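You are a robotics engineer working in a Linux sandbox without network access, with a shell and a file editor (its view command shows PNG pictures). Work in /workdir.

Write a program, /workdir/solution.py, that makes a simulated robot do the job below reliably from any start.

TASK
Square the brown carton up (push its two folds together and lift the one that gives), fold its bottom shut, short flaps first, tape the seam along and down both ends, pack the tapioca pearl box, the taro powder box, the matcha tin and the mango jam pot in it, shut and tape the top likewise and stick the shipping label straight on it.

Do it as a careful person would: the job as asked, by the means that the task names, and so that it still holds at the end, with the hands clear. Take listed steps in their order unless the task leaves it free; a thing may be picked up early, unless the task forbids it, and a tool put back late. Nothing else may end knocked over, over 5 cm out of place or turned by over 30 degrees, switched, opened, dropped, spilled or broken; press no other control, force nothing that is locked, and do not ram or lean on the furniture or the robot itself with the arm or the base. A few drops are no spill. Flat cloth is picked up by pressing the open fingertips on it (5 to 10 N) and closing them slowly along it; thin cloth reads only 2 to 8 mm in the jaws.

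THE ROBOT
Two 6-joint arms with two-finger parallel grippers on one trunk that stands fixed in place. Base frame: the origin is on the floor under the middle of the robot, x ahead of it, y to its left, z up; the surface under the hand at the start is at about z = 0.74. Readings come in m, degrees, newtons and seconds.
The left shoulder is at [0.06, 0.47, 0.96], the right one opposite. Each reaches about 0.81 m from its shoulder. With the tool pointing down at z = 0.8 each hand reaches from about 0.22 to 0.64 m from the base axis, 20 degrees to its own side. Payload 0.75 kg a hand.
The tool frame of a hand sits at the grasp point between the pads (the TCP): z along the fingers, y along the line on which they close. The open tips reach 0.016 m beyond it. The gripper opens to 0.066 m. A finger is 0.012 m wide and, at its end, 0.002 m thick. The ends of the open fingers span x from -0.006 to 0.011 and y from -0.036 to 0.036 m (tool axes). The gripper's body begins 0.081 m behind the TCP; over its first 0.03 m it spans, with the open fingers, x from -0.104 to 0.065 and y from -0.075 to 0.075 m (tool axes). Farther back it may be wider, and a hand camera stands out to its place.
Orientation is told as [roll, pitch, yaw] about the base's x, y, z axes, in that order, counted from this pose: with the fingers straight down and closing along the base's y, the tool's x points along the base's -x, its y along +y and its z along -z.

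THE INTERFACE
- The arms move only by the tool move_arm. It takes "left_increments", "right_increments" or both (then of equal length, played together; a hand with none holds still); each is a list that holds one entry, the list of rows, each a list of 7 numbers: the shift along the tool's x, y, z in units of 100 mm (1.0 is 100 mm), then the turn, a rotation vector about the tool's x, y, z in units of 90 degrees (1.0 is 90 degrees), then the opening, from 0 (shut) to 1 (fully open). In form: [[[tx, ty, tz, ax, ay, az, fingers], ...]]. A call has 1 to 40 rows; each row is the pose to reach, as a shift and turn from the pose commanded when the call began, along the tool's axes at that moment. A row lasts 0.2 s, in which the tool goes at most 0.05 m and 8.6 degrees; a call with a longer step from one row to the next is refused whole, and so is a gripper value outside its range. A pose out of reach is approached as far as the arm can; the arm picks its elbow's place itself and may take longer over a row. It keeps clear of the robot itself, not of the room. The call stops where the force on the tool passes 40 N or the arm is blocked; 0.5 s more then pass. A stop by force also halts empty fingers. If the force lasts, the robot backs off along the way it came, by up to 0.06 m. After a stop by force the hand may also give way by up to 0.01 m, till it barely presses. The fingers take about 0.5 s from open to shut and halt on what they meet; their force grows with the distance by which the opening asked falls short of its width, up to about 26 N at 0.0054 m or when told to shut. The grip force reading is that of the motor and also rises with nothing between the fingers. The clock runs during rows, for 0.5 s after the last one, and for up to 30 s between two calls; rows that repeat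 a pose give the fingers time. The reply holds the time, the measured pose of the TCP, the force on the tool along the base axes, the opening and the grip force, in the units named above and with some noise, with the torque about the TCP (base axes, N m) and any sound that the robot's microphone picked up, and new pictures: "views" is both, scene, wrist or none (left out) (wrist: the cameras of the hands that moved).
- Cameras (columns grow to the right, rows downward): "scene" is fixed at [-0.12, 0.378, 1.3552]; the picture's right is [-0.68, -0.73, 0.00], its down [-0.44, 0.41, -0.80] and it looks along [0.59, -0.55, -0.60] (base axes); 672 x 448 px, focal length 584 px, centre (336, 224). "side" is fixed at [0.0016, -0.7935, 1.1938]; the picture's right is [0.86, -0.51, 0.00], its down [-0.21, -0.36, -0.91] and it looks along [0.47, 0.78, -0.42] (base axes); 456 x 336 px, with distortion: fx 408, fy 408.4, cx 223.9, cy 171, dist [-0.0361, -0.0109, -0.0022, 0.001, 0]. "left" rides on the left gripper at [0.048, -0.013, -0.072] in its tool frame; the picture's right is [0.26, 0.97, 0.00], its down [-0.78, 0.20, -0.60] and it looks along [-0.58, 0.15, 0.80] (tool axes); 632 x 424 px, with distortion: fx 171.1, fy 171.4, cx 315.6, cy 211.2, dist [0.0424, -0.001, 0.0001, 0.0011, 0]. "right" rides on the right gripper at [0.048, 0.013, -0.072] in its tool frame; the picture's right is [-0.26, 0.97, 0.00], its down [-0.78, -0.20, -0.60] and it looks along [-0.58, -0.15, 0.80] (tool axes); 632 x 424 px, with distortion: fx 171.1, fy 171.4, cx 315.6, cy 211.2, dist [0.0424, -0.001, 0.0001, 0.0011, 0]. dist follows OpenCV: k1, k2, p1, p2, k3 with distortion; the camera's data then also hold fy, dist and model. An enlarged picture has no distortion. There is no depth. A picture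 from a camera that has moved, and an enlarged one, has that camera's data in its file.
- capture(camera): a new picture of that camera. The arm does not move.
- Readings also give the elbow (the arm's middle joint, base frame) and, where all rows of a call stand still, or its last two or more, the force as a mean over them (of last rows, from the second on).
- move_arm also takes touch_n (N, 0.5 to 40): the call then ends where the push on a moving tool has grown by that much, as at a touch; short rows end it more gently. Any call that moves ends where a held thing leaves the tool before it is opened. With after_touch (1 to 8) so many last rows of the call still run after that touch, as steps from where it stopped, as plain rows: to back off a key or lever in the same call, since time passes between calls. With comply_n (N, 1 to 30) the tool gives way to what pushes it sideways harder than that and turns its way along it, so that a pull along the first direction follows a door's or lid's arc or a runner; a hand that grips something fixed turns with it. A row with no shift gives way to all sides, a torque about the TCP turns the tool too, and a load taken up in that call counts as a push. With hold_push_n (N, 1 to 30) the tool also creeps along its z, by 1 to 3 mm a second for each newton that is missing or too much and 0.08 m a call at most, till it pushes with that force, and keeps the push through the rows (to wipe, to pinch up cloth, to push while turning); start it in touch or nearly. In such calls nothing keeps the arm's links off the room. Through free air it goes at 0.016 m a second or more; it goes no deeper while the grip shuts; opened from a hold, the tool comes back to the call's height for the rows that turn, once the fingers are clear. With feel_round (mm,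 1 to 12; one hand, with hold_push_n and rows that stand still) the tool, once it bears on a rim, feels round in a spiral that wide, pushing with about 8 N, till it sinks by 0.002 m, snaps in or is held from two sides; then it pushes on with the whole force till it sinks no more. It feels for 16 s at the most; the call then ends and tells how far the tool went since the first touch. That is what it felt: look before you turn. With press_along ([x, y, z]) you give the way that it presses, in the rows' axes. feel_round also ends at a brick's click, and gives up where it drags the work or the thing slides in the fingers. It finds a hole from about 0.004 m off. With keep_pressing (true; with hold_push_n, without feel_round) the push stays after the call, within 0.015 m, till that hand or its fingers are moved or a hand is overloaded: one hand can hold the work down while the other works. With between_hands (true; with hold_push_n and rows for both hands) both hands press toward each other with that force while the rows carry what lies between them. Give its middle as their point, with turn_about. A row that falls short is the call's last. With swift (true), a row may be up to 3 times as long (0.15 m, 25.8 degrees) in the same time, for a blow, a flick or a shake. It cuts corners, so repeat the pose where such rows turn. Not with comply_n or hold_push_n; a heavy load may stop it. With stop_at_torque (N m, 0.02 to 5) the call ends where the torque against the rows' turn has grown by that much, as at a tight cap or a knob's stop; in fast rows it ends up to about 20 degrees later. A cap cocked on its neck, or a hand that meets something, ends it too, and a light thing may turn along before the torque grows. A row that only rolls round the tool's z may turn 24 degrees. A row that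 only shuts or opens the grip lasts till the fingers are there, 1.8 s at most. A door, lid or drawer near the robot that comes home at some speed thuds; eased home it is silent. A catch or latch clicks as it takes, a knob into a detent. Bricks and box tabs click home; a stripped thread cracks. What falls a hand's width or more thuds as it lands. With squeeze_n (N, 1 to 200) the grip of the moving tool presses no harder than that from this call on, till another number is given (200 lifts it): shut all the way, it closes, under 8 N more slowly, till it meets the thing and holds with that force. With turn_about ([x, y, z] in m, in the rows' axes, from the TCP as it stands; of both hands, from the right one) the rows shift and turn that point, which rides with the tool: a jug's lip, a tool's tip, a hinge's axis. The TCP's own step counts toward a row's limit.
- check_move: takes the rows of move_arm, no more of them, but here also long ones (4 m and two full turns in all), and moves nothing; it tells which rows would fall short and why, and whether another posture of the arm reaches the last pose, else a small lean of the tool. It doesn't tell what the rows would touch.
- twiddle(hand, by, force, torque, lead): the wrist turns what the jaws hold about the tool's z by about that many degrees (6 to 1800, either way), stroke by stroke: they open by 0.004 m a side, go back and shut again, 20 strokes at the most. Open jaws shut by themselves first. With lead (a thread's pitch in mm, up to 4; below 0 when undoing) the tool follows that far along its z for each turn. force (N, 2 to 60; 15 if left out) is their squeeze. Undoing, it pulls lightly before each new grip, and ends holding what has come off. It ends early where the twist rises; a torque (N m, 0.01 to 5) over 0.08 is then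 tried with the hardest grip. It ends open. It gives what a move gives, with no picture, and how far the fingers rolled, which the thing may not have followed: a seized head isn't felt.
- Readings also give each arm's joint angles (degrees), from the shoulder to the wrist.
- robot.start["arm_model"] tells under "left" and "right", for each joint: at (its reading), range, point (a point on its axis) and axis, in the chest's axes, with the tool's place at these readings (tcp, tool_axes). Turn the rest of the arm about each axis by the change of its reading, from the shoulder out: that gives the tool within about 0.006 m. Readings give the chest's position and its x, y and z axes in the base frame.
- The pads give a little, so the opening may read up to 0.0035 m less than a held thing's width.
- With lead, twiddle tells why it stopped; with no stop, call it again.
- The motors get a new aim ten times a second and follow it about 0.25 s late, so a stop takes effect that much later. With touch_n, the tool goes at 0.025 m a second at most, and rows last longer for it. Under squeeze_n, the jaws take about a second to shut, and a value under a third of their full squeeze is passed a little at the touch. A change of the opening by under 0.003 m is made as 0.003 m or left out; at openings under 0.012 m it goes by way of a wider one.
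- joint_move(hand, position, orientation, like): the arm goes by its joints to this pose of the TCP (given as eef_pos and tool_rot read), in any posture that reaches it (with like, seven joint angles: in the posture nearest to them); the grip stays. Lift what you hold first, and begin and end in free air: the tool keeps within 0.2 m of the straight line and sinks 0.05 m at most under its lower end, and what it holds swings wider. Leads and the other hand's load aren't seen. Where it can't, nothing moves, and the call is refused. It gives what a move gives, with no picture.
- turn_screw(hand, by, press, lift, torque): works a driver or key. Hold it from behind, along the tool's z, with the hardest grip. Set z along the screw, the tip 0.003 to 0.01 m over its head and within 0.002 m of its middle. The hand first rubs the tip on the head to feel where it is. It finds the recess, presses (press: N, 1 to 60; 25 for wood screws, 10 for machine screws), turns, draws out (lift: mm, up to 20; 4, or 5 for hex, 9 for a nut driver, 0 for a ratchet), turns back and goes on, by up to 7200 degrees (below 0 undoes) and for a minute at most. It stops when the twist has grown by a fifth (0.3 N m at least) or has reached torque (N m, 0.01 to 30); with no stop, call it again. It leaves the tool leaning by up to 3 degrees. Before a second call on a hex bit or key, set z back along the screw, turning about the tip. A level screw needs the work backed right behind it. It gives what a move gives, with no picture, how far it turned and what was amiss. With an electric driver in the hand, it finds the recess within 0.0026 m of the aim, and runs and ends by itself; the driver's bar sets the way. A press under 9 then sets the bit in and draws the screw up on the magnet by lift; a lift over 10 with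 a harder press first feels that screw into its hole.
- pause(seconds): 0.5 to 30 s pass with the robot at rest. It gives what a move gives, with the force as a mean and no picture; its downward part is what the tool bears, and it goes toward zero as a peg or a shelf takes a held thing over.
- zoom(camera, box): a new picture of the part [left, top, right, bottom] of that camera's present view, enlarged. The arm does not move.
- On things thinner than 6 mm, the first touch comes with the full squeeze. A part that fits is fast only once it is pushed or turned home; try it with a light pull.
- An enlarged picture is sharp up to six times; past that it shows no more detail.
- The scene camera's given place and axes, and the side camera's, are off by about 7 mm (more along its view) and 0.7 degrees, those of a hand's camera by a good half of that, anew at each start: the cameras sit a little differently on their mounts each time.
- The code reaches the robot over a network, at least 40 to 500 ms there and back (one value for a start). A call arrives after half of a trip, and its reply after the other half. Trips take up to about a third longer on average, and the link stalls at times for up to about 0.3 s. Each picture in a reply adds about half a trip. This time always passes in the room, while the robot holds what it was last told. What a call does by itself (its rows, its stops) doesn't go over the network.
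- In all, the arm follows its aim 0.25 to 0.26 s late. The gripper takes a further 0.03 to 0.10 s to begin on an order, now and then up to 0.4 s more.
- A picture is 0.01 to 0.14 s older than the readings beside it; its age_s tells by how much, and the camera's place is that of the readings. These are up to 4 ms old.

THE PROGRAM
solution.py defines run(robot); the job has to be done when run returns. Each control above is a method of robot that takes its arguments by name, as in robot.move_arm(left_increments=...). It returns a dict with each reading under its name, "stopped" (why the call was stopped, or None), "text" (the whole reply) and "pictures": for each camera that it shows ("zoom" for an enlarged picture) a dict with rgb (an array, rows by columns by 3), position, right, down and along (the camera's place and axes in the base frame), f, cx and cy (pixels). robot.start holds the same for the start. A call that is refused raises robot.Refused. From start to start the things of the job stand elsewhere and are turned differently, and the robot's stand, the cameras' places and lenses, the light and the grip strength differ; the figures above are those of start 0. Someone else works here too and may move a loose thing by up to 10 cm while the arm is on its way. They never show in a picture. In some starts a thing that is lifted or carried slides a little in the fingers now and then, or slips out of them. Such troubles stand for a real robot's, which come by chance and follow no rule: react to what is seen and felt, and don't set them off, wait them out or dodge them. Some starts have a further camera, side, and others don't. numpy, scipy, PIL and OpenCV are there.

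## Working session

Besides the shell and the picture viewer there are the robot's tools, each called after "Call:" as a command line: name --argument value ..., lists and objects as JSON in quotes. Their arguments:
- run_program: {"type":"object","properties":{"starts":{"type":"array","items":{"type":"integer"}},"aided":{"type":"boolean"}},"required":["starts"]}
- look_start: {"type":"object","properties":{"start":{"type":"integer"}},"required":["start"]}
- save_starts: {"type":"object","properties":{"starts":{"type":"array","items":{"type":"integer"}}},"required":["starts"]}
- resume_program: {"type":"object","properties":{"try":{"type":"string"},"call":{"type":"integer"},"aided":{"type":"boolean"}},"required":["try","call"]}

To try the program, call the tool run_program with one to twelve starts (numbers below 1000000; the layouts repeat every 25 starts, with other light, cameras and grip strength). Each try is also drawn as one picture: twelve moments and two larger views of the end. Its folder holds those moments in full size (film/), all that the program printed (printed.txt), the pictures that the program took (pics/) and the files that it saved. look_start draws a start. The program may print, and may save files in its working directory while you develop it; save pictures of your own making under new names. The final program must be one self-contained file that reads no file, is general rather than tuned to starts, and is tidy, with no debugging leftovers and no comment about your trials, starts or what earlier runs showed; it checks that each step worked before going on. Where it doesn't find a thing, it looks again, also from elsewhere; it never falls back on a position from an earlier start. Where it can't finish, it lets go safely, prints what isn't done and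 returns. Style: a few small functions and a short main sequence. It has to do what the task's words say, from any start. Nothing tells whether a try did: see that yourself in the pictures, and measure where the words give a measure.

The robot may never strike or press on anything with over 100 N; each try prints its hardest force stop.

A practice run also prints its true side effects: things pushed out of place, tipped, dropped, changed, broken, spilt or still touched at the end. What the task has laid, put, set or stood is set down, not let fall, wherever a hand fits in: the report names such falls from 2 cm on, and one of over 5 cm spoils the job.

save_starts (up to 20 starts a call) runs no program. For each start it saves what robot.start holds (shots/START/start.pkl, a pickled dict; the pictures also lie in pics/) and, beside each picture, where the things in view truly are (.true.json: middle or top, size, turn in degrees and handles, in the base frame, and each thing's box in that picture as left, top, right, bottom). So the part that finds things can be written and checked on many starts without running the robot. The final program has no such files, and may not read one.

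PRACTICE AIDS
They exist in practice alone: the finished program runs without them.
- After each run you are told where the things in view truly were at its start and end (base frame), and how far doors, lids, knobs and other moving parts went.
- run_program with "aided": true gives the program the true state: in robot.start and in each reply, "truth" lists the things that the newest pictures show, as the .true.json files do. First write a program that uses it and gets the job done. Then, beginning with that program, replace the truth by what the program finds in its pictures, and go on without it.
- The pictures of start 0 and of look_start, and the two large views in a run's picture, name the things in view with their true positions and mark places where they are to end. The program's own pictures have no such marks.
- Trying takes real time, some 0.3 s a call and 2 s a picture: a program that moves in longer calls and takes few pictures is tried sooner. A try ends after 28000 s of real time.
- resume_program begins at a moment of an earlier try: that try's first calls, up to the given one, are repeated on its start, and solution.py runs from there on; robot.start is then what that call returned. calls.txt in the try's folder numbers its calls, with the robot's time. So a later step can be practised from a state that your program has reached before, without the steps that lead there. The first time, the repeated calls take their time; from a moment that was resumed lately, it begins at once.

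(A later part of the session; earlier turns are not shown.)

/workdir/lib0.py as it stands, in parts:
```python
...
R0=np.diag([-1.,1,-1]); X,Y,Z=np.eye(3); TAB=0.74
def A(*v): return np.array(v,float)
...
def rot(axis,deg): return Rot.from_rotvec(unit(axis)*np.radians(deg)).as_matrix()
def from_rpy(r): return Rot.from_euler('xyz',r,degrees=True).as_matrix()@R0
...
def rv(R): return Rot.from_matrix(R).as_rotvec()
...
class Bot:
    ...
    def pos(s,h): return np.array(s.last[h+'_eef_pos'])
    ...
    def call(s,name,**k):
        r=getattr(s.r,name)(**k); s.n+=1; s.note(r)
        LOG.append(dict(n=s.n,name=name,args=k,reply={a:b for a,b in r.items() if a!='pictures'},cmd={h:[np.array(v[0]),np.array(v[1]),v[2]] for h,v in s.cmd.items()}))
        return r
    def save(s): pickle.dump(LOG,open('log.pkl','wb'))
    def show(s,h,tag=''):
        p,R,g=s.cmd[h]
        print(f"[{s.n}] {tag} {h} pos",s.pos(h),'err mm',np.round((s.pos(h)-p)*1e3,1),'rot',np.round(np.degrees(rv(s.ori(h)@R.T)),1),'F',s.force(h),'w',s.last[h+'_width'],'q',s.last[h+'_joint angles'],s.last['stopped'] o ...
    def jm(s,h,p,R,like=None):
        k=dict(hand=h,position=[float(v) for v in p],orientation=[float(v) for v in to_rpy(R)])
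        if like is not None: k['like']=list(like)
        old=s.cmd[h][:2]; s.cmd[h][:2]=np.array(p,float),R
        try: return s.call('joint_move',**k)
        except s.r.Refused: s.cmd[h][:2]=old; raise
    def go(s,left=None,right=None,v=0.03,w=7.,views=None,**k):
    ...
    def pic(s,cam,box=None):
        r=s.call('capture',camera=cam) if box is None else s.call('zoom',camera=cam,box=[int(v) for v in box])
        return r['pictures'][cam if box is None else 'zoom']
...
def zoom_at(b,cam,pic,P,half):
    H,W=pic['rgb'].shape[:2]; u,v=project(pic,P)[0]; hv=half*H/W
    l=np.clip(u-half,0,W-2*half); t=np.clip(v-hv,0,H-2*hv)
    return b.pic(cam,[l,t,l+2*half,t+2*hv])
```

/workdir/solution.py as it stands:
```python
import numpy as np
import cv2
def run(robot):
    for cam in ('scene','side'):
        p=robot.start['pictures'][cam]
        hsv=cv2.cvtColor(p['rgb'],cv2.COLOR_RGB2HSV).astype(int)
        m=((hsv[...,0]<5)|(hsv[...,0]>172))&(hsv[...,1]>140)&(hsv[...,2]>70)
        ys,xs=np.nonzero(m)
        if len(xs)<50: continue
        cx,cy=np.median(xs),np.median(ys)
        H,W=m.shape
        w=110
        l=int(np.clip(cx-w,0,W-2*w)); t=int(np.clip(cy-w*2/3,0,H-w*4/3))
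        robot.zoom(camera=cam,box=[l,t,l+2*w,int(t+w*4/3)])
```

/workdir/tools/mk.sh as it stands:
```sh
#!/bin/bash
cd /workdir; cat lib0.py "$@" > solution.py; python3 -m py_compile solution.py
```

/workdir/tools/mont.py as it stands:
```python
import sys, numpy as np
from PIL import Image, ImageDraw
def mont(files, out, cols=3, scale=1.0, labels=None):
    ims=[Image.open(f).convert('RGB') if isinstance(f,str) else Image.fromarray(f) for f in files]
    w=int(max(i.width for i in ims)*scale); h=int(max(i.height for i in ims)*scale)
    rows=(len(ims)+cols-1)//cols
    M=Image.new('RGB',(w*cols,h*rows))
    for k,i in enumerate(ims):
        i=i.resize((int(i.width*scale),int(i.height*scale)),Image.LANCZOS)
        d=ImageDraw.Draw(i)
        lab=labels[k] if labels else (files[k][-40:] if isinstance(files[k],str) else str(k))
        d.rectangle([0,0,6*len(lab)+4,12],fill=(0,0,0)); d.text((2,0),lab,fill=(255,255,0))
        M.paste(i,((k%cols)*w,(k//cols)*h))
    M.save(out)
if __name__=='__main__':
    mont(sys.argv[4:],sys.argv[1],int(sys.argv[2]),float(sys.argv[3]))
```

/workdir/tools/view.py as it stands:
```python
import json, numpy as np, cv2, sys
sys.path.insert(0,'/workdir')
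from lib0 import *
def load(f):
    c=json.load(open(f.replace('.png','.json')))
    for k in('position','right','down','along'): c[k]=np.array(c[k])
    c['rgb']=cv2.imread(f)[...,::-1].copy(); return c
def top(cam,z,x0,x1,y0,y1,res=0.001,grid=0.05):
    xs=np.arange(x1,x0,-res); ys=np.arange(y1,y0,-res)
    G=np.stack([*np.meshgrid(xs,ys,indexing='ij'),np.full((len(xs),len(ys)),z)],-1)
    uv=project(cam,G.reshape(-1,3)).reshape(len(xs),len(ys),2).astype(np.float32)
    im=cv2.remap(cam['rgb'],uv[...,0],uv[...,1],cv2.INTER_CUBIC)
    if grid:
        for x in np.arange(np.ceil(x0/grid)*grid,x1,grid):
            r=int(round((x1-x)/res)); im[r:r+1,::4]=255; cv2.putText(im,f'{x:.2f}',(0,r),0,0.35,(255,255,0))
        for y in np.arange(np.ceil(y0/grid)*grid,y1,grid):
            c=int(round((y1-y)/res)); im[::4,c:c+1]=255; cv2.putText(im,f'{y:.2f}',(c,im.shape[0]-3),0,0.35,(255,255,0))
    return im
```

View /workdir/tmp/m1.png

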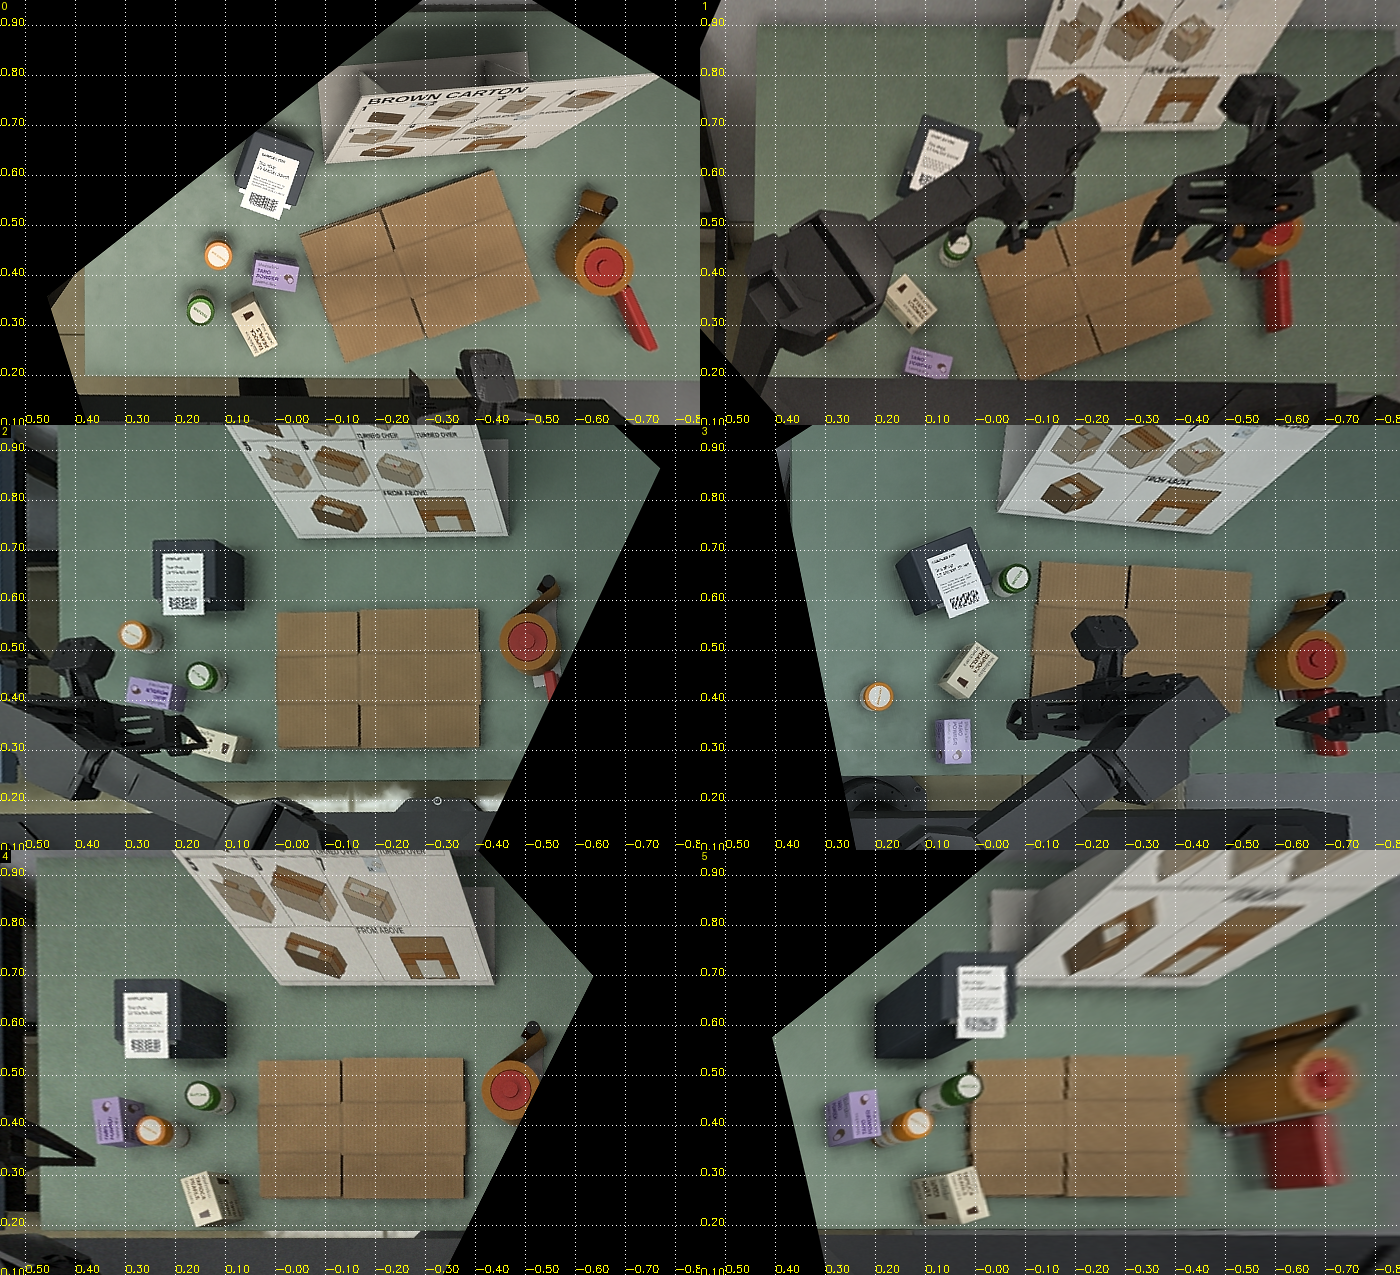

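```bash
cd /workdir; mkdir -p exp; cat > exp/e1.py <<'EOF'
def run(robot):
    b=Bot(robot)
    try: main(b)
    finally: b.save()
def main(b):
    b.show('right','start')
    r=b.go(right=[(None,None,1)]); print(r['text']); b.show('right','hold')
    r=b.jm('right',A(.40,-.52,.93),R0); b.show('right','jm')
    p=b.pic('right'); zoom_at(b,'right',p,A(.45,-.52,.78),130)
    b.go(right=[(A(.50,-.52,.93),rot(Y,30)@R0,1)]); b.show('right','tilt')
    p=b.pic('right'); zoom_at(b,'right',p,A(.5,-.52,.78),100)
    for P,R in[(A(.36,-.2,.93),R0),(A(.36,-.2,.88),R0),(A(.36,-.2,.93),R0),(A(.36,-.2,.93),rot(Z,40)@R0),(A(.40,-.2,.93),rot(Y,30)@R0)]:
        r=b.go(right=[(P,R,1)],views='wrist'); b.show('right','mv')
    b.go(right=[(A(.39,-.42,.85),R0,1)]); b.show('right','over')
    r=b.go(right=[(A(.39,-.42,.73),R0,1)],v=0.005,touch_n=5,views='both'); b.show('right','touch'); print(r['text'])
    r=b.go(right=[(None,None,1)]); b.show('right','hold')
    r=b.go(right=[(b.pos('right')+.02*Z,None,1)]); b.show('right','up')
    try: print(b.call('check_move',left_increments=[[[-2,-2,2.5,0,0,0,1]]])['text'])
    except Exception as e: print(e)
EOF
tools/mk.sh exp/e1.py
```

```text
(no output)
```

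Call:
run_program --starts '[9]' --aided true

```text
start 9: the program ran to its end; ended at 29 s after 17 calls; force stops 0; side effects: none; picture: runs/005_start9/film.png
truly, at the start (base frame, m): brown carton middle [0.39, -0.105, 0.742], turned -90.0 degrees; tapioca pearl box middle [0.25, 0.088, 0.76], turned -162.0 degrees; brown carton inside top [0.345, -0.105, 0.828], turned -90.0 degrees; taro powder box middle [0.399, 0.269, 0.758], turned 6.0 degrees; matcha tin middle [0.445, 0.09, 0.76], turned -90.0 degrees; mango jam pot middle [0.379, 0.181, 0.76], turned -120.0 degrees; shipping label middle [0.555, 0.14, 0.815], turned -90.0 degrees; brown carton left bottom flap middle [0.3, -0.07, 0.749], turned to 0.0 degrees (shut 90.0, open 0.0); brown carton front bottom flap middle [0.296, -0.105, 0.742], turned to 0.0 degrees (shut 90.0, open 0.0); brown carton left wall middle [0.39, -0.07, 0.749], turned to 2.0 degrees (shut 90.0, open 0.0); label feeder middle [0.581, 0.14, 0.777], turned -90.0 degrees; brown carton back bottom flap middle [0.296, -0.275, 0.752], turned to 0.0 degrees (shut 90.0, open 0.0); brown carton left top flap middle [0.48, -0.07, 0.749], turned to 0.0 degrees (shut 90.0, open 0.0); brown carton back wall middle [0.39, -0.275, 0.752], turned to 178.0 degrees (shut 90.0, open 0.0); brown carton front top flap middle [0.484, -0.105, 0.742], turned to 0.0 degrees (shut 90.0, open 0.0); brown carton right bottom flap middle [0.3, -0.31, 0.745], turned to -0.0 degrees (shut 90.0, open 0.0)
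truly, at the end (base frame, m): brown carton middle [0.392, -0.105, 0.742], turned -91.0 degrees; tapioca pearl box middle [0.25, 0.088, 0.76], turned -162.0 degrees; brown carton inside top [0.347, -0.105, 0.828], turned -91.0 degrees; taro powder box middle [0.399, 0.269, 0.758], turned 6.0 degrees; matcha tin middle [0.445, 0.09, 0.76], turned -90.0 degrees; mango jam pot middle [0.379, 0.181, 0.76], turned -120.0 degrees; shipping label middle [0.555, 0.14, 0.815], turned -90.0 degrees; red tape gun middle [0.419, -0.518, 0.769], turned 9.0 degrees; brown carton right wall middle [0.389, -0.31, 0.745], turned to 2.0 degrees (shut 90.0, open 0.0); brown carton right bottom flap middle [0.299, -0.309, 0.745], turned to 0.0 degrees (shut 90.0, open 0.0); brown carton right top flap middle [0.478, -0.312, 0.745], turned to 0.0 degrees (shut 90.0, open 0.0); brown carton back wall middle [0.389, -0.275, 0.752], turned to 178.0 degrees (shut 90.0, open 0.0); brown carton back bottom flap middle [0.295, -0.274, 0.752], turned to 0.0 degrees (shut 90.0, open 0.0); brown carton back top flap middle [0.483, -0.276, 0.752], turned to 0.0 degrees (shut 90.0, open 0.0); brown carton front bottom flap middle [0.298, -0.104, 0.742], turned to -0.0 degrees (shut 90.0, open 0.0); brown carton front top flap middle [0.485, -0.107, 0.742], turned to -0.0 degrees (shut 90.0, open 0.0)
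truly, parts that move: brown carton left bottom flap turns from 90 (shut) to 0 (open) degrees: 0 at the start, 0 to 0 on the way, 0 at the end; brown carton front bottom flap turns from 90 (shut) to 0 (open) degrees: 0 at the start, 0 to 0 on the way, -0 at the end; brown carton left wall turns from 90 (shut) to 0 (open) degrees: 2 at the start, 2 to 2 on the way, 2 at the end; brown carton back bottom flap turns from 90 (shut) to 0 (open) degrees: 0 at the start, 0 to 0 on the way, 0 at the end; brown carton left top flap turns from 90 (shut) to 0 (open) degrees: 0 at the start, 0 to 0 on the way, 0 at the end; brown carton back wall turns from 90 (shut) to 0 (open) degrees: 178 at the start, 178 to 178 on the way, 178 at the end; brown carton front top flap turns from 90 (shut) to 0 (open) degrees: 0 at the start, 0 to 0 on the way, -0 at the end; brown carton right bottom flap turns from 90 (shut) to 0 (open) degrees: -0 at the start, -0 to -0 on the way, 0 at the end
[ 0.357  -0.2038  0.9146] err mm [ -3.   -3.8 -15.4] rot [-1.2  1.7 -0.1] F [ 0.4  0.2 -3.5] w 0.066 q [41.8, 14.3, 0.0, 99.6, 0.3, 68.2, 41.7] 
[11] mv right pos [ 0.3577 -0.2031  0.9169] err mm [ -2.3  -3.1 -13.1] rot [-1.3  1.5 -0.5] F [ 0.6  0.4 -2. ] w 0.066 q [41.8, 14.3, 0.0, 99.2, 0.0, 68.5, 2.2] 
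[12] mv right pos [ 0.398  -0.2022  0.9237] err mm [-2.  -2.2 -6.3] rot [-0.6  0.4  0.4] F [-4.8 -3.3 -0.8] w 0.066 q [31.6, 36.0, 0.0, 67.9, 15.2, 102.6, 31.2] 
[13] over right pos [ 0.3857 -0.4204  0.8419] err mm [-4.3 -0.4 -8.1] rot [-0.2  1.6 -0.2] F [ 3.9  1.1 -1. ] w 0.066 q [8.7, 10.6, 0.0, 121.8, 0.1, 49.2, 8.8] 
STOP stopped in row 19 (right hand): the force on the tool changed by as much as was asked; the commanded pose now lies on the row's line, as far along as the tool got
[14] touch right pos [ 0.3875 -0.42    0.7632] err mm [0. 0. 0.] rot [0. 0. 0.] F [-0.3 -0.2 -1.6] w 0.066 q [8.7, 22.6, 0.0, 124.3, 0.1, 33.9, 8.9] stopped in row 19 (right hand): the force on the tool changed by as much as was asked; the commanded pose now lies on the row's line, as far along as the tool got
clock: 26.2
left_eef_pos: [0.3528, 0.225, 1.0444]
left_tool_rot: [0.8, 0.6, -0.2]
left_wrist_force: [-0.2, 1.5, -0.5]
left_ft_torque: [-0.03, -0.01, -0.02]
left_width: 0.066
left_grasp_force: 0.0
left_joint angles: [40.1, 5.0, 0.0, 86.9, -0.2, 89.1, 39.8]
left_elbow: [0.125, 0.415, 1.2539]
right_eef_pos: [0.3875, -0.42, 0.7632]
right_tool_rot: [-0.1, 0.7, -0.3]
right_wrist_force: [-0.3, -0.2, -1.6]
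right_ft_torque: [0.02, -0.12, 0.0]
right_width: 0.066
right_grasp_force: 0.1
right_joint angles: [8.7, 22.6, 0.0, 124.3, 0.1, 33.9, 8.9]
right_elbow: [0.228, -0.4441, 1.214]
right joints allow a turn about the tool's z of: [160.0, -180.0]
chest position: [0.0001, -0.0001, 0.9598]
chest axes: [[1.0, 0.0, 0.0], [0.0, 1.0, 0.0], [0.0, 0.0, 1.0]]
stopped in row 19 (right hand): the force on the tool changed by as much as was asked; the commanded pose now lies on the row's line, as far along as the tool got
[15] hold right pos [ 0.3876 -0.4199  0.7634] err mm [0.1 0.1 0.2] rot [0. 0. 0.] F [-0.6  0.3 -1. ] w 0.066 q [8.7, 22.5, 0.0, 124.3, 0.1, 33.9, 8.9] 
[16] up right pos [ 0.3852 -0.4202  0.7801] err mm [-2.4 -0.3 -3.3] rot [-0.1  0.5  0. ] F [-0.2  0.  -2.6] w 0.066 q [8.7, 19.7, 0.0, 124.3, 0.1, 37.3, 8.9] 
left hand would fall short: row 1 (row 1: joint 2 at its end (1 is at the shoulder); short by 0.09 m and 0.0 degrees; no clear posture reaches the last pose from here)
```

```bash
cd /workdir; grep '^\[' runs/005_start9/printed.txt | cut -c1-200 | head -11; cat runs/005_start9/calls.txt | tr '\n' ';' | cut -c1-600; ls runs/005_start9 runs/005_start9/pics | tr '\n' ' '; python3 - <<'EOF'
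import pickle
L=pickle.load(open('runs/005_start9/log.pkl','rb'))
for e in L:
    for t in e['reply'].get('truth',[]):
        if 'gun' in t['name']: g=t
print(g); print(L[-3]['reply'].keys())
EOF
python3 tools/mont.py tmp/m1.png 3 1 runs/005_start9/pics/00[1-9]_*.png
```

```text
[0] start right pos [ 0.2756 -0.0853  1.0632] err mm [0. 0. 0.] rot [0. 0. 0.] F [-0.3  0.2 -0.1] w 0.066 q [60.7, 17.2, 0.0, 66.2, 0.0, 97.4, 60.5] 
[1] hold right pos [ 0.2756 -0.0853  1.0632] err mm [0. 0. 0.] rot [0. 0. 0.] F [-1.7 -2.2 -1.9] w 0.066 q [60.7, 17.2, 0.0, 66.2, 0.0, 97.4, 60.5] 
[2] jm right pos [ 0.3984 -0.5193  0.9218] err mm [-1.6  0.7 -8.2] rot [ 0.2  1.5 -0. ] F [ 4.9 -0.4  0.4] w 0.066 q [-8.2, 3.7, 0.0, 112.8, 0.0, 65.0, -8.3] 
[5] tilt right pos [ 0.4962 -0.5197  0.9242] err mm [-3.8  0.3 -5.8] rot [ 0.3  0.8 -0.2] F [-6.3  0.9 -0.6] w 0.066 q [-5.4, 41.9, 0.0, 57.3, -2.6, 111.6, -5.7] 
[8] mv right pos [ 0.3577 -0.2019  0.9182] err mm [ -2.3  -1.9 -11.8] rot [-1.   1.9  0. ] F [ 1.9  1.7 -0.2] w 0.066 q [41.7, 14.3, 0.0, 98.9, 0.6, 68.9, 41.5] 
[9] mv right pos [ 0.3594 -0.2017  0.8788] err mm [-0.6 -1.7 -1.2] rot [-0.1  0.5 -0.2] F [-0.6 -0.4  1.6] w 0.066 q [41.7, 17.0, 0.0, 103.3, 0.3, 60.2, 41.7] 
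[10] mv right pos [ 0.357  -0.2038  0.9146] err mm [ -3.   -3.8 -15.4] rot [-1.2  1.7 -0.1] F [ 0.4  0.2 -3.5] w 0.066 q [41.8, 14.3, 0.0, 99.6, 0.3, 68.2, 41.7] 
[11] mv right pos [ 0.3577 -0.2031  0.9169] err mm [ -2.3  -3.1 -13.1] rot [-1.3  1.5 -0.5] F [ 0.6  0.4 -2. ] w 0.066 q [41.8, 14.3, 0.0, 99.2, 0.0, 68.5, 2.2] 
[12] mv right pos [ 0.398  -0.2022  0.9237] err mm [-2.  -2.2 -6.3] rot [-0.6  0.4  0.4] F [-4.8 -3.3 -0.8] w 0.066 q [31.6, 36.0, 0.0, 67.9, 15.2, 102.6, 31.2] 
[13] over right pos [ 0.3857 -0.4204  0.8419] err mm [-4.3 -0.4 -8.1] rot [-0.2  1.6 -0.2] F [ 3.9  1.1 -1. ] w 0.066 q [8.7, 10.6, 0.0, 121.8, 0.1, 49.2, 8.8] 
[14] touch right pos [ 0.3875 -0.42    0.7632] err mm [0. 0. 0.] rot [0. 0. 0.] F [-0.3 -0.2 -1.6] w 0.066 q [8.7, 22.6, 0.0, 124.3, 0.1, 33.9, 8.9] stopped in row 19 (right hand): the force on the to
1 0.9 s move_arm;2 3.4 s joint_move;3 3.8 s capture;4 4.4 s zoom;5 6.5 s move_arm;6 6.9 s capture;7 7.4 s zoom;8 10.9 s move_arm;9 12.4 s move_arm;10 13.9 s move_arm;11 16.1 s move_arm;12 18.9 s move_arm;13 21.5 s move_arm;14 26.2 s move_arm;15 27.7 s move_arm;16 28.8 s move_arm;17 29.2 s check_move;
runs/005_start9: calls.txt film film.png log.pkl pics printed.txt solution.py  runs/005_start9/pics: 000_left.json 000_left.png 000_right.json 000_right.png 000_scene.json 000_scene.png 000_side.json 000_side.png 003_right.json 003_right.png 004_zoom.json 004_zoom.png 007_right.json 007_right.png 008_zoom.json 008_zoom.png 009_right.json 009_right.png 010_right.json 010_right.png 012_right.json 012_right.png 013_right.json 013_right.png 014_right.json 014_right.png 017_right.json 017_right.png 017_scene.json 017_scene.png {'name': 'red tape gun', 'centre': [0.419, -0.518, 0.769], 'size': [0.307, 0.125, 0.058], 'yaw': 9.0, 'tilt': 0, 'foot_top_z':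 [0.74, 0.798], 'handles': [[0.329, -0.55, 0.769]]}
dict_keys(['stopped', 'text', 'clock', 'left_eef_pos', 'left_tool_rot', 'left_wrist_force', 'left_mean force', 'left_ft_torque', 'left_width', 'left_grasp_force', 'left_joint angles', 'left_elbow', 'right_eef_pos', 'right_tool_rot', 'right_wrist_force', 'right_mean force', 'right_ft_torque', 'right_width', 'right_grasp_force', 'right_joint angles', 'right_elbow', "right joints allow a turn about the tool's z of", 'chest position', 'chest axes', 'truth'])
```

View /workdir/tmp/m1.png

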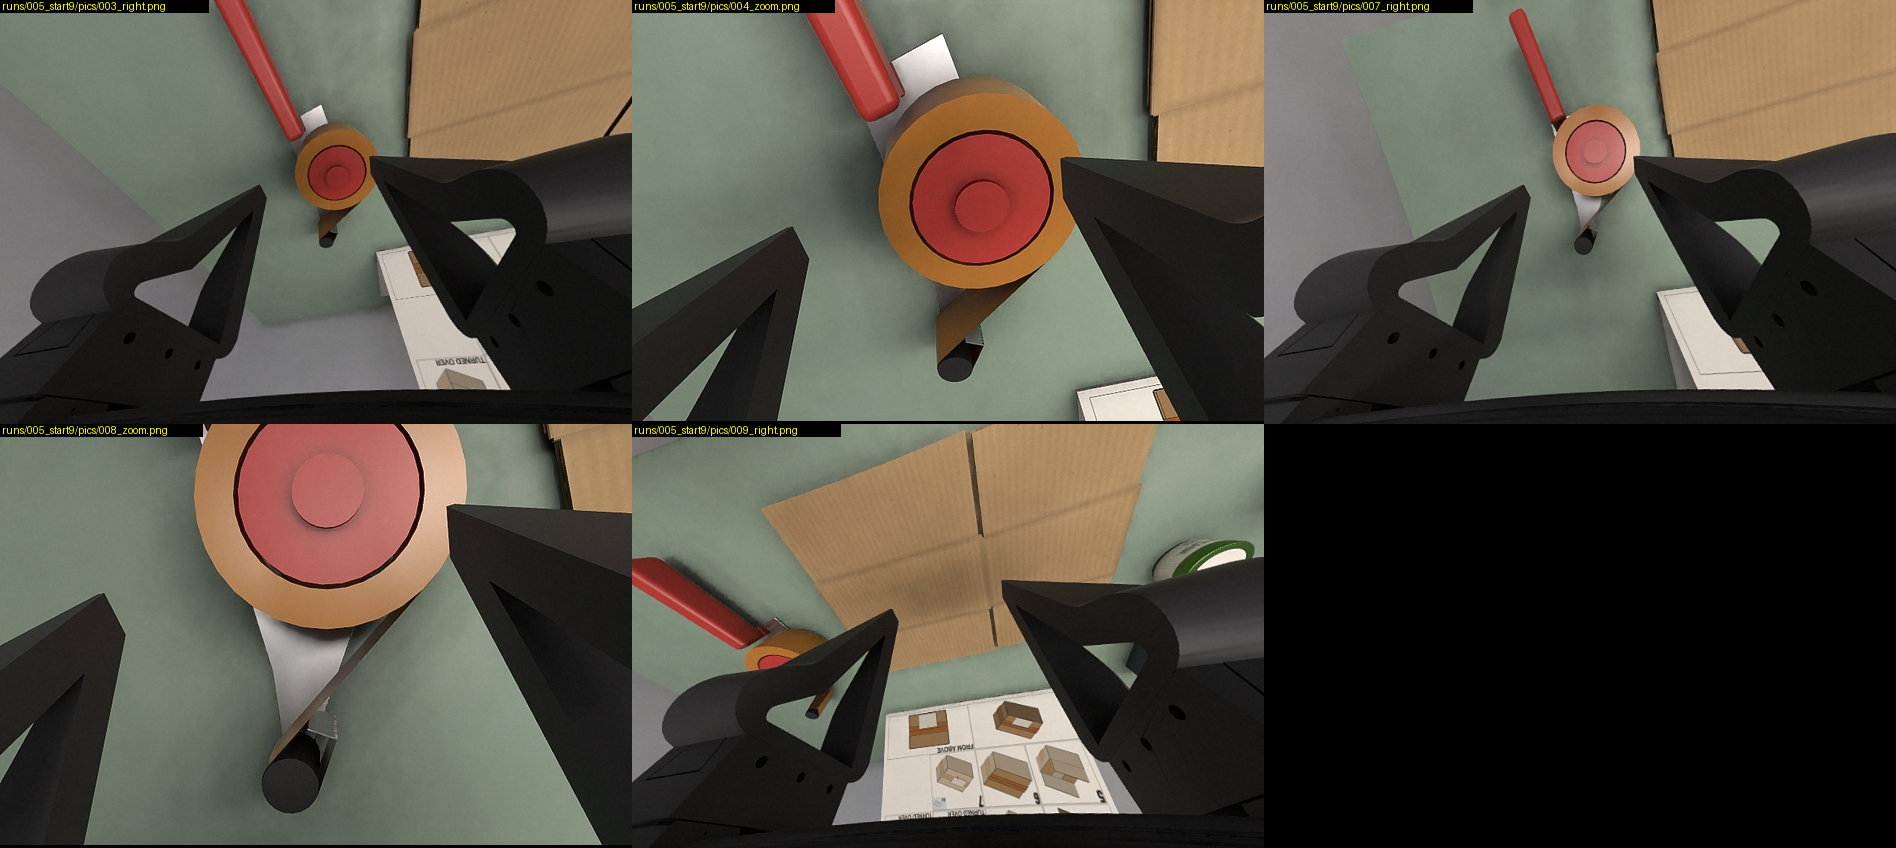

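```bash
cd /workdir; python3 - <<'EOF'
import sys; sys.path.insert(0,'tools')
from view import *
from mont import mont
d='runs/005_start9/pics/'
ims=[top(load(d+'007_right.png'),0.793,0.24,0.62,-0.65,-0.38,0.0005,0.02),top(load(d+'008_zoom.png'),0.793,0.44,0.62,-0.58,-0.44,0.00024,0.01)]
ims+=[np.vstack([top(load(d+f),0.753,0.22,0.58,-0.45,0.07,0.001,0.05) for f in ('009_right.png','014_right.png')])]
mont(ims,'tmp/m1.png',3)
EOF
```

```text
(no output)
```

View /workdir/tmp/m1.png

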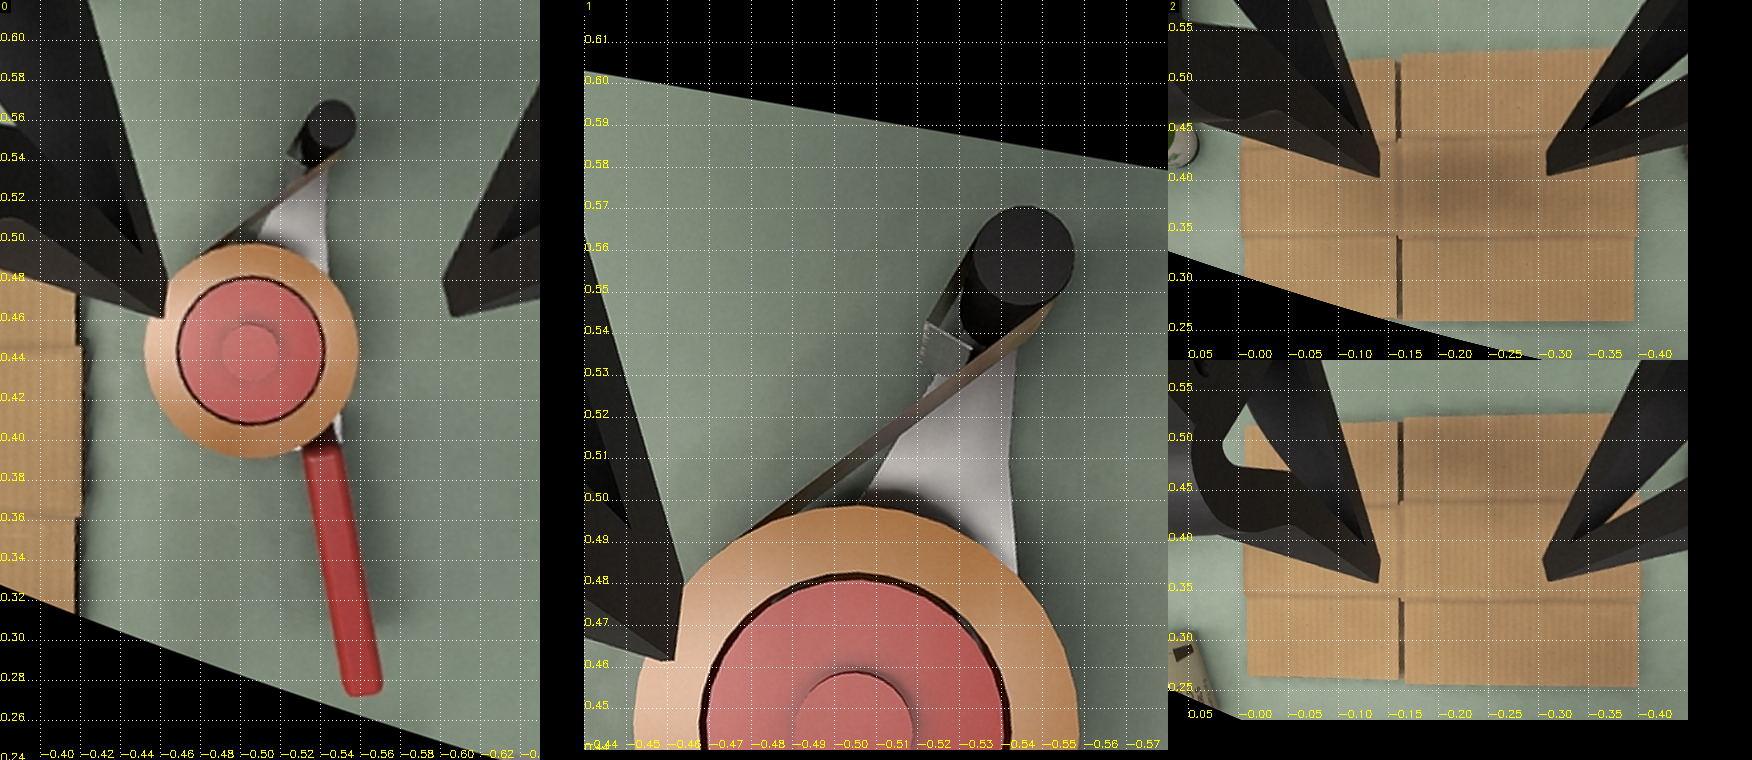

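```bash
cd /workdir; cat >> lib0.py <<'EOF'
SH={'left':A(.06,.47,.96),'right':A(.06,-.47,.96)}
UP,OFF,FORE,HAND=0.3059,11.31,0.3,0.1997
LIM=np.array([[-175,175],[-104,70],[2,178],[-175,175],[-105,126],[-175,175]])
def chain(h,q):
    "joint frames: list of (point, axis), tcp, R.  q: six readings (deg)"
    s=-1 if h=='left' else 1
    R=rot(Z,s*q[0]); p=SH[h].copy(); J=[(p,s*Z),(p,R@Y)]
    p=p+R@rot(Y,q[1]+OFF)@Z*UP; J.append((p,R@Y))
    R=R@rot(Y,q[1]+q[2]-90); p=p+R@X*FORE; J.append((p,s*R@X))
    R=R@rot(X,s*q[3]); J.append((p,R@Y)); R=R@rot(Y,q[4]); J.append((p,s*R@X)); R=R@rot(X,s*q[5])
    return J,p+R@X*HAND,R@np.array([[0,0,1],[0,1,0],[-1,0,0.]])
def ik(h,p,R):
    "both wrist solutions (or [])"
    s=-1 if h=='left' else 1
    w=p-R[:,2]*HAND-SH[h]; r=np.hypot(w[0],w[1]); d=np.linalg.norm(w)
    if d>=UP+FORE: return []
    a=np.degrees(np.arctan2(w[1],w[0]))
    q1=np.degrees(np.arctan2(r,w[2])-np.arccos((UP**2+d*d-FORE**2)/(2*UP*d)))-OFF
    q2=np.degrees(np.arccos((d*d-UP**2-FORE**2)/(2*UP*FORE)))+OFF
    M=(rot(Z,a)@rot(Y,q1+q2-90)).T@R@np.array([[0,0,-1],[0,1,0],[1,0,0.]])
    e=Rot.from_matrix(M).as_euler('XYX',degrees=True); wrap=lambda v:(v+180)%360-180
    return [A(s*a,q1,q2,s*e[0],e[1],s*e[2]),A(s*a,q1,q2,wrap(s*e[0]+180),-e[1],wrap(s*e[2]+180))]
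def margin(q): return min((q-LIM[:,0]).min(),(LIM[:,1]-q).min())
def q6(q): return A(*q[:2],*q[3:])
def q7(q): return [float(v) for v in (*q[:2],0,*q[2:])]
def tool(az,tilt,roll=0):
    "tool leaning by tilt from straight down toward azimuth az; roll 0: camera on the lower/near side"
    return rot(Z,az)@rot(Y,-tilt)@R0@rot(Z,roll)
EOF
python3 - <<'EOF'
import pickle
from lib0 import *
L=pickle.load(open('runs/005_start9/log.pkl','rb'))
for e in L[::3]:
    r=e['reply']
    if 'right_eef_pos' not in r: continue
    for h in('left','right'):
        q=q6(r[h+'_joint angles']); J,p,R=chain(h,q)
        print(h,(p-r[h+'_eef_pos'])*1e3,np.degrees(rv(R@from_rpy(r[h+'_tool_rot']).T)),ik(h,np.array(r[h+'_eef_pos']),from_rpy(r[h+'_tool_rot']))[0]-q)
EOF
cat > exp/e2.py <<'EOF'
def run(robot):
    b=Bot(robot)
    try: main(b)
    finally: b.save()
def main(b):
    c=np.array(b.truth['brown carton']['centre']); c[2]=0
    P={'right':[((-.05,-.1,.95),tool(0,0)),((.0,-.1,.95),tool(0,-25)),((.03,-.05,.92),tool(45,0)),((.0,-.1,.92),tool(90,0)),((0,-.1,.92),tool(-45,0)),((0,-.1,.92),tool(90,30,180)),
       ((0,-.1,.92),tool(90,60,180)),((0,-.1,.95),tool(70,80,180)),((.05,0,.95),tool(60,45,90)),((.05,-.1,.95),tool(60,45,-90)),((-.05,-.15,.9),tool(30,15)),((.1,-.15,.95),tool(0,-25)),((0,-.1,1.0),tool(0,-25))],
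     'left':[((-.05,.1,.95),tool(-60,5)),((0,.12,.95),tool(-60,0,90)),((0,.1,.95),tool(-60,25,180)),((0,.05,.95),tool(-60,45,180)),((0,0,.92),tool(-60,60,180)),((0,0,.95),tool(-70,80,180)),((0,0,.95),tool(-60,45,90)),((0,0,.95),tool(-60,45,-90)),((-.08,.05,.92),tool(-60,20,0))]}
    for h in P:
        home=list(b.cmd[h])
        for p,R in P[h]:
            try: b.jm(h,c+p,R)
            except b.r.Refused as e: print('refused',p,e); continue
            b.show(h); b.pic(h)
        b.jm(h,A(.3,.4 if h=='left' else -.5,1.05),R0)
EOF
tools/mk.sh exp/e2.py
```

```text
left [ 0.3372 -0.3485  0.0407] [-0.047   0.0276  0.0017] [ 0.0204 -0.0869  0.1195 -0.0535 -0.0235  0.0204]
right [0.3319 0.0861 0.4053] [ 0.1037 -0.0057 -0.0031] [ 0.0525  0.0092  0.0651 -0.0454  0.0189  0.0442]
left [ 0.4612 -0.0816  0.1416] [ 0.0296 -0.0366 -0.0014] [ 0.0108 -0.0714  0.1188  0.0464 -0.0383  0.0109]
right [-0.066   0.5919  0.1415] [0.0073 0.0505 0.065 ] [-0.0504 -0.0684  0.13   -0.0414 -0.0944  0.031 ]
left [ 0.4612 -0.0816  0.2416] [-0.0704 -0.0363 -0.0004] [ 0.0507 -0.0277  0.0826 -0.0298  0.0183  0.052 ]
right [ 0.5691  0.5931 -0.0075] [ 0.0281 -0.0076  0.0304] [-0.0702 -0.0911  0.1363 -0.0366 -0.0335 -0.0151]
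left [ 0.0455 -0.6876 -0.4255] [-0.0061  0.0403 -0.1004] [-0.0589 -0.1129  0.0636 -0.0299  0.0225  0.0424]
right [ 0.3789  0.2342 -0.2736] [0.0574 0.0932 0.0169] [ 0.0122 -0.13    0.1549 -0.1158 -0.1084  0.1229]
```

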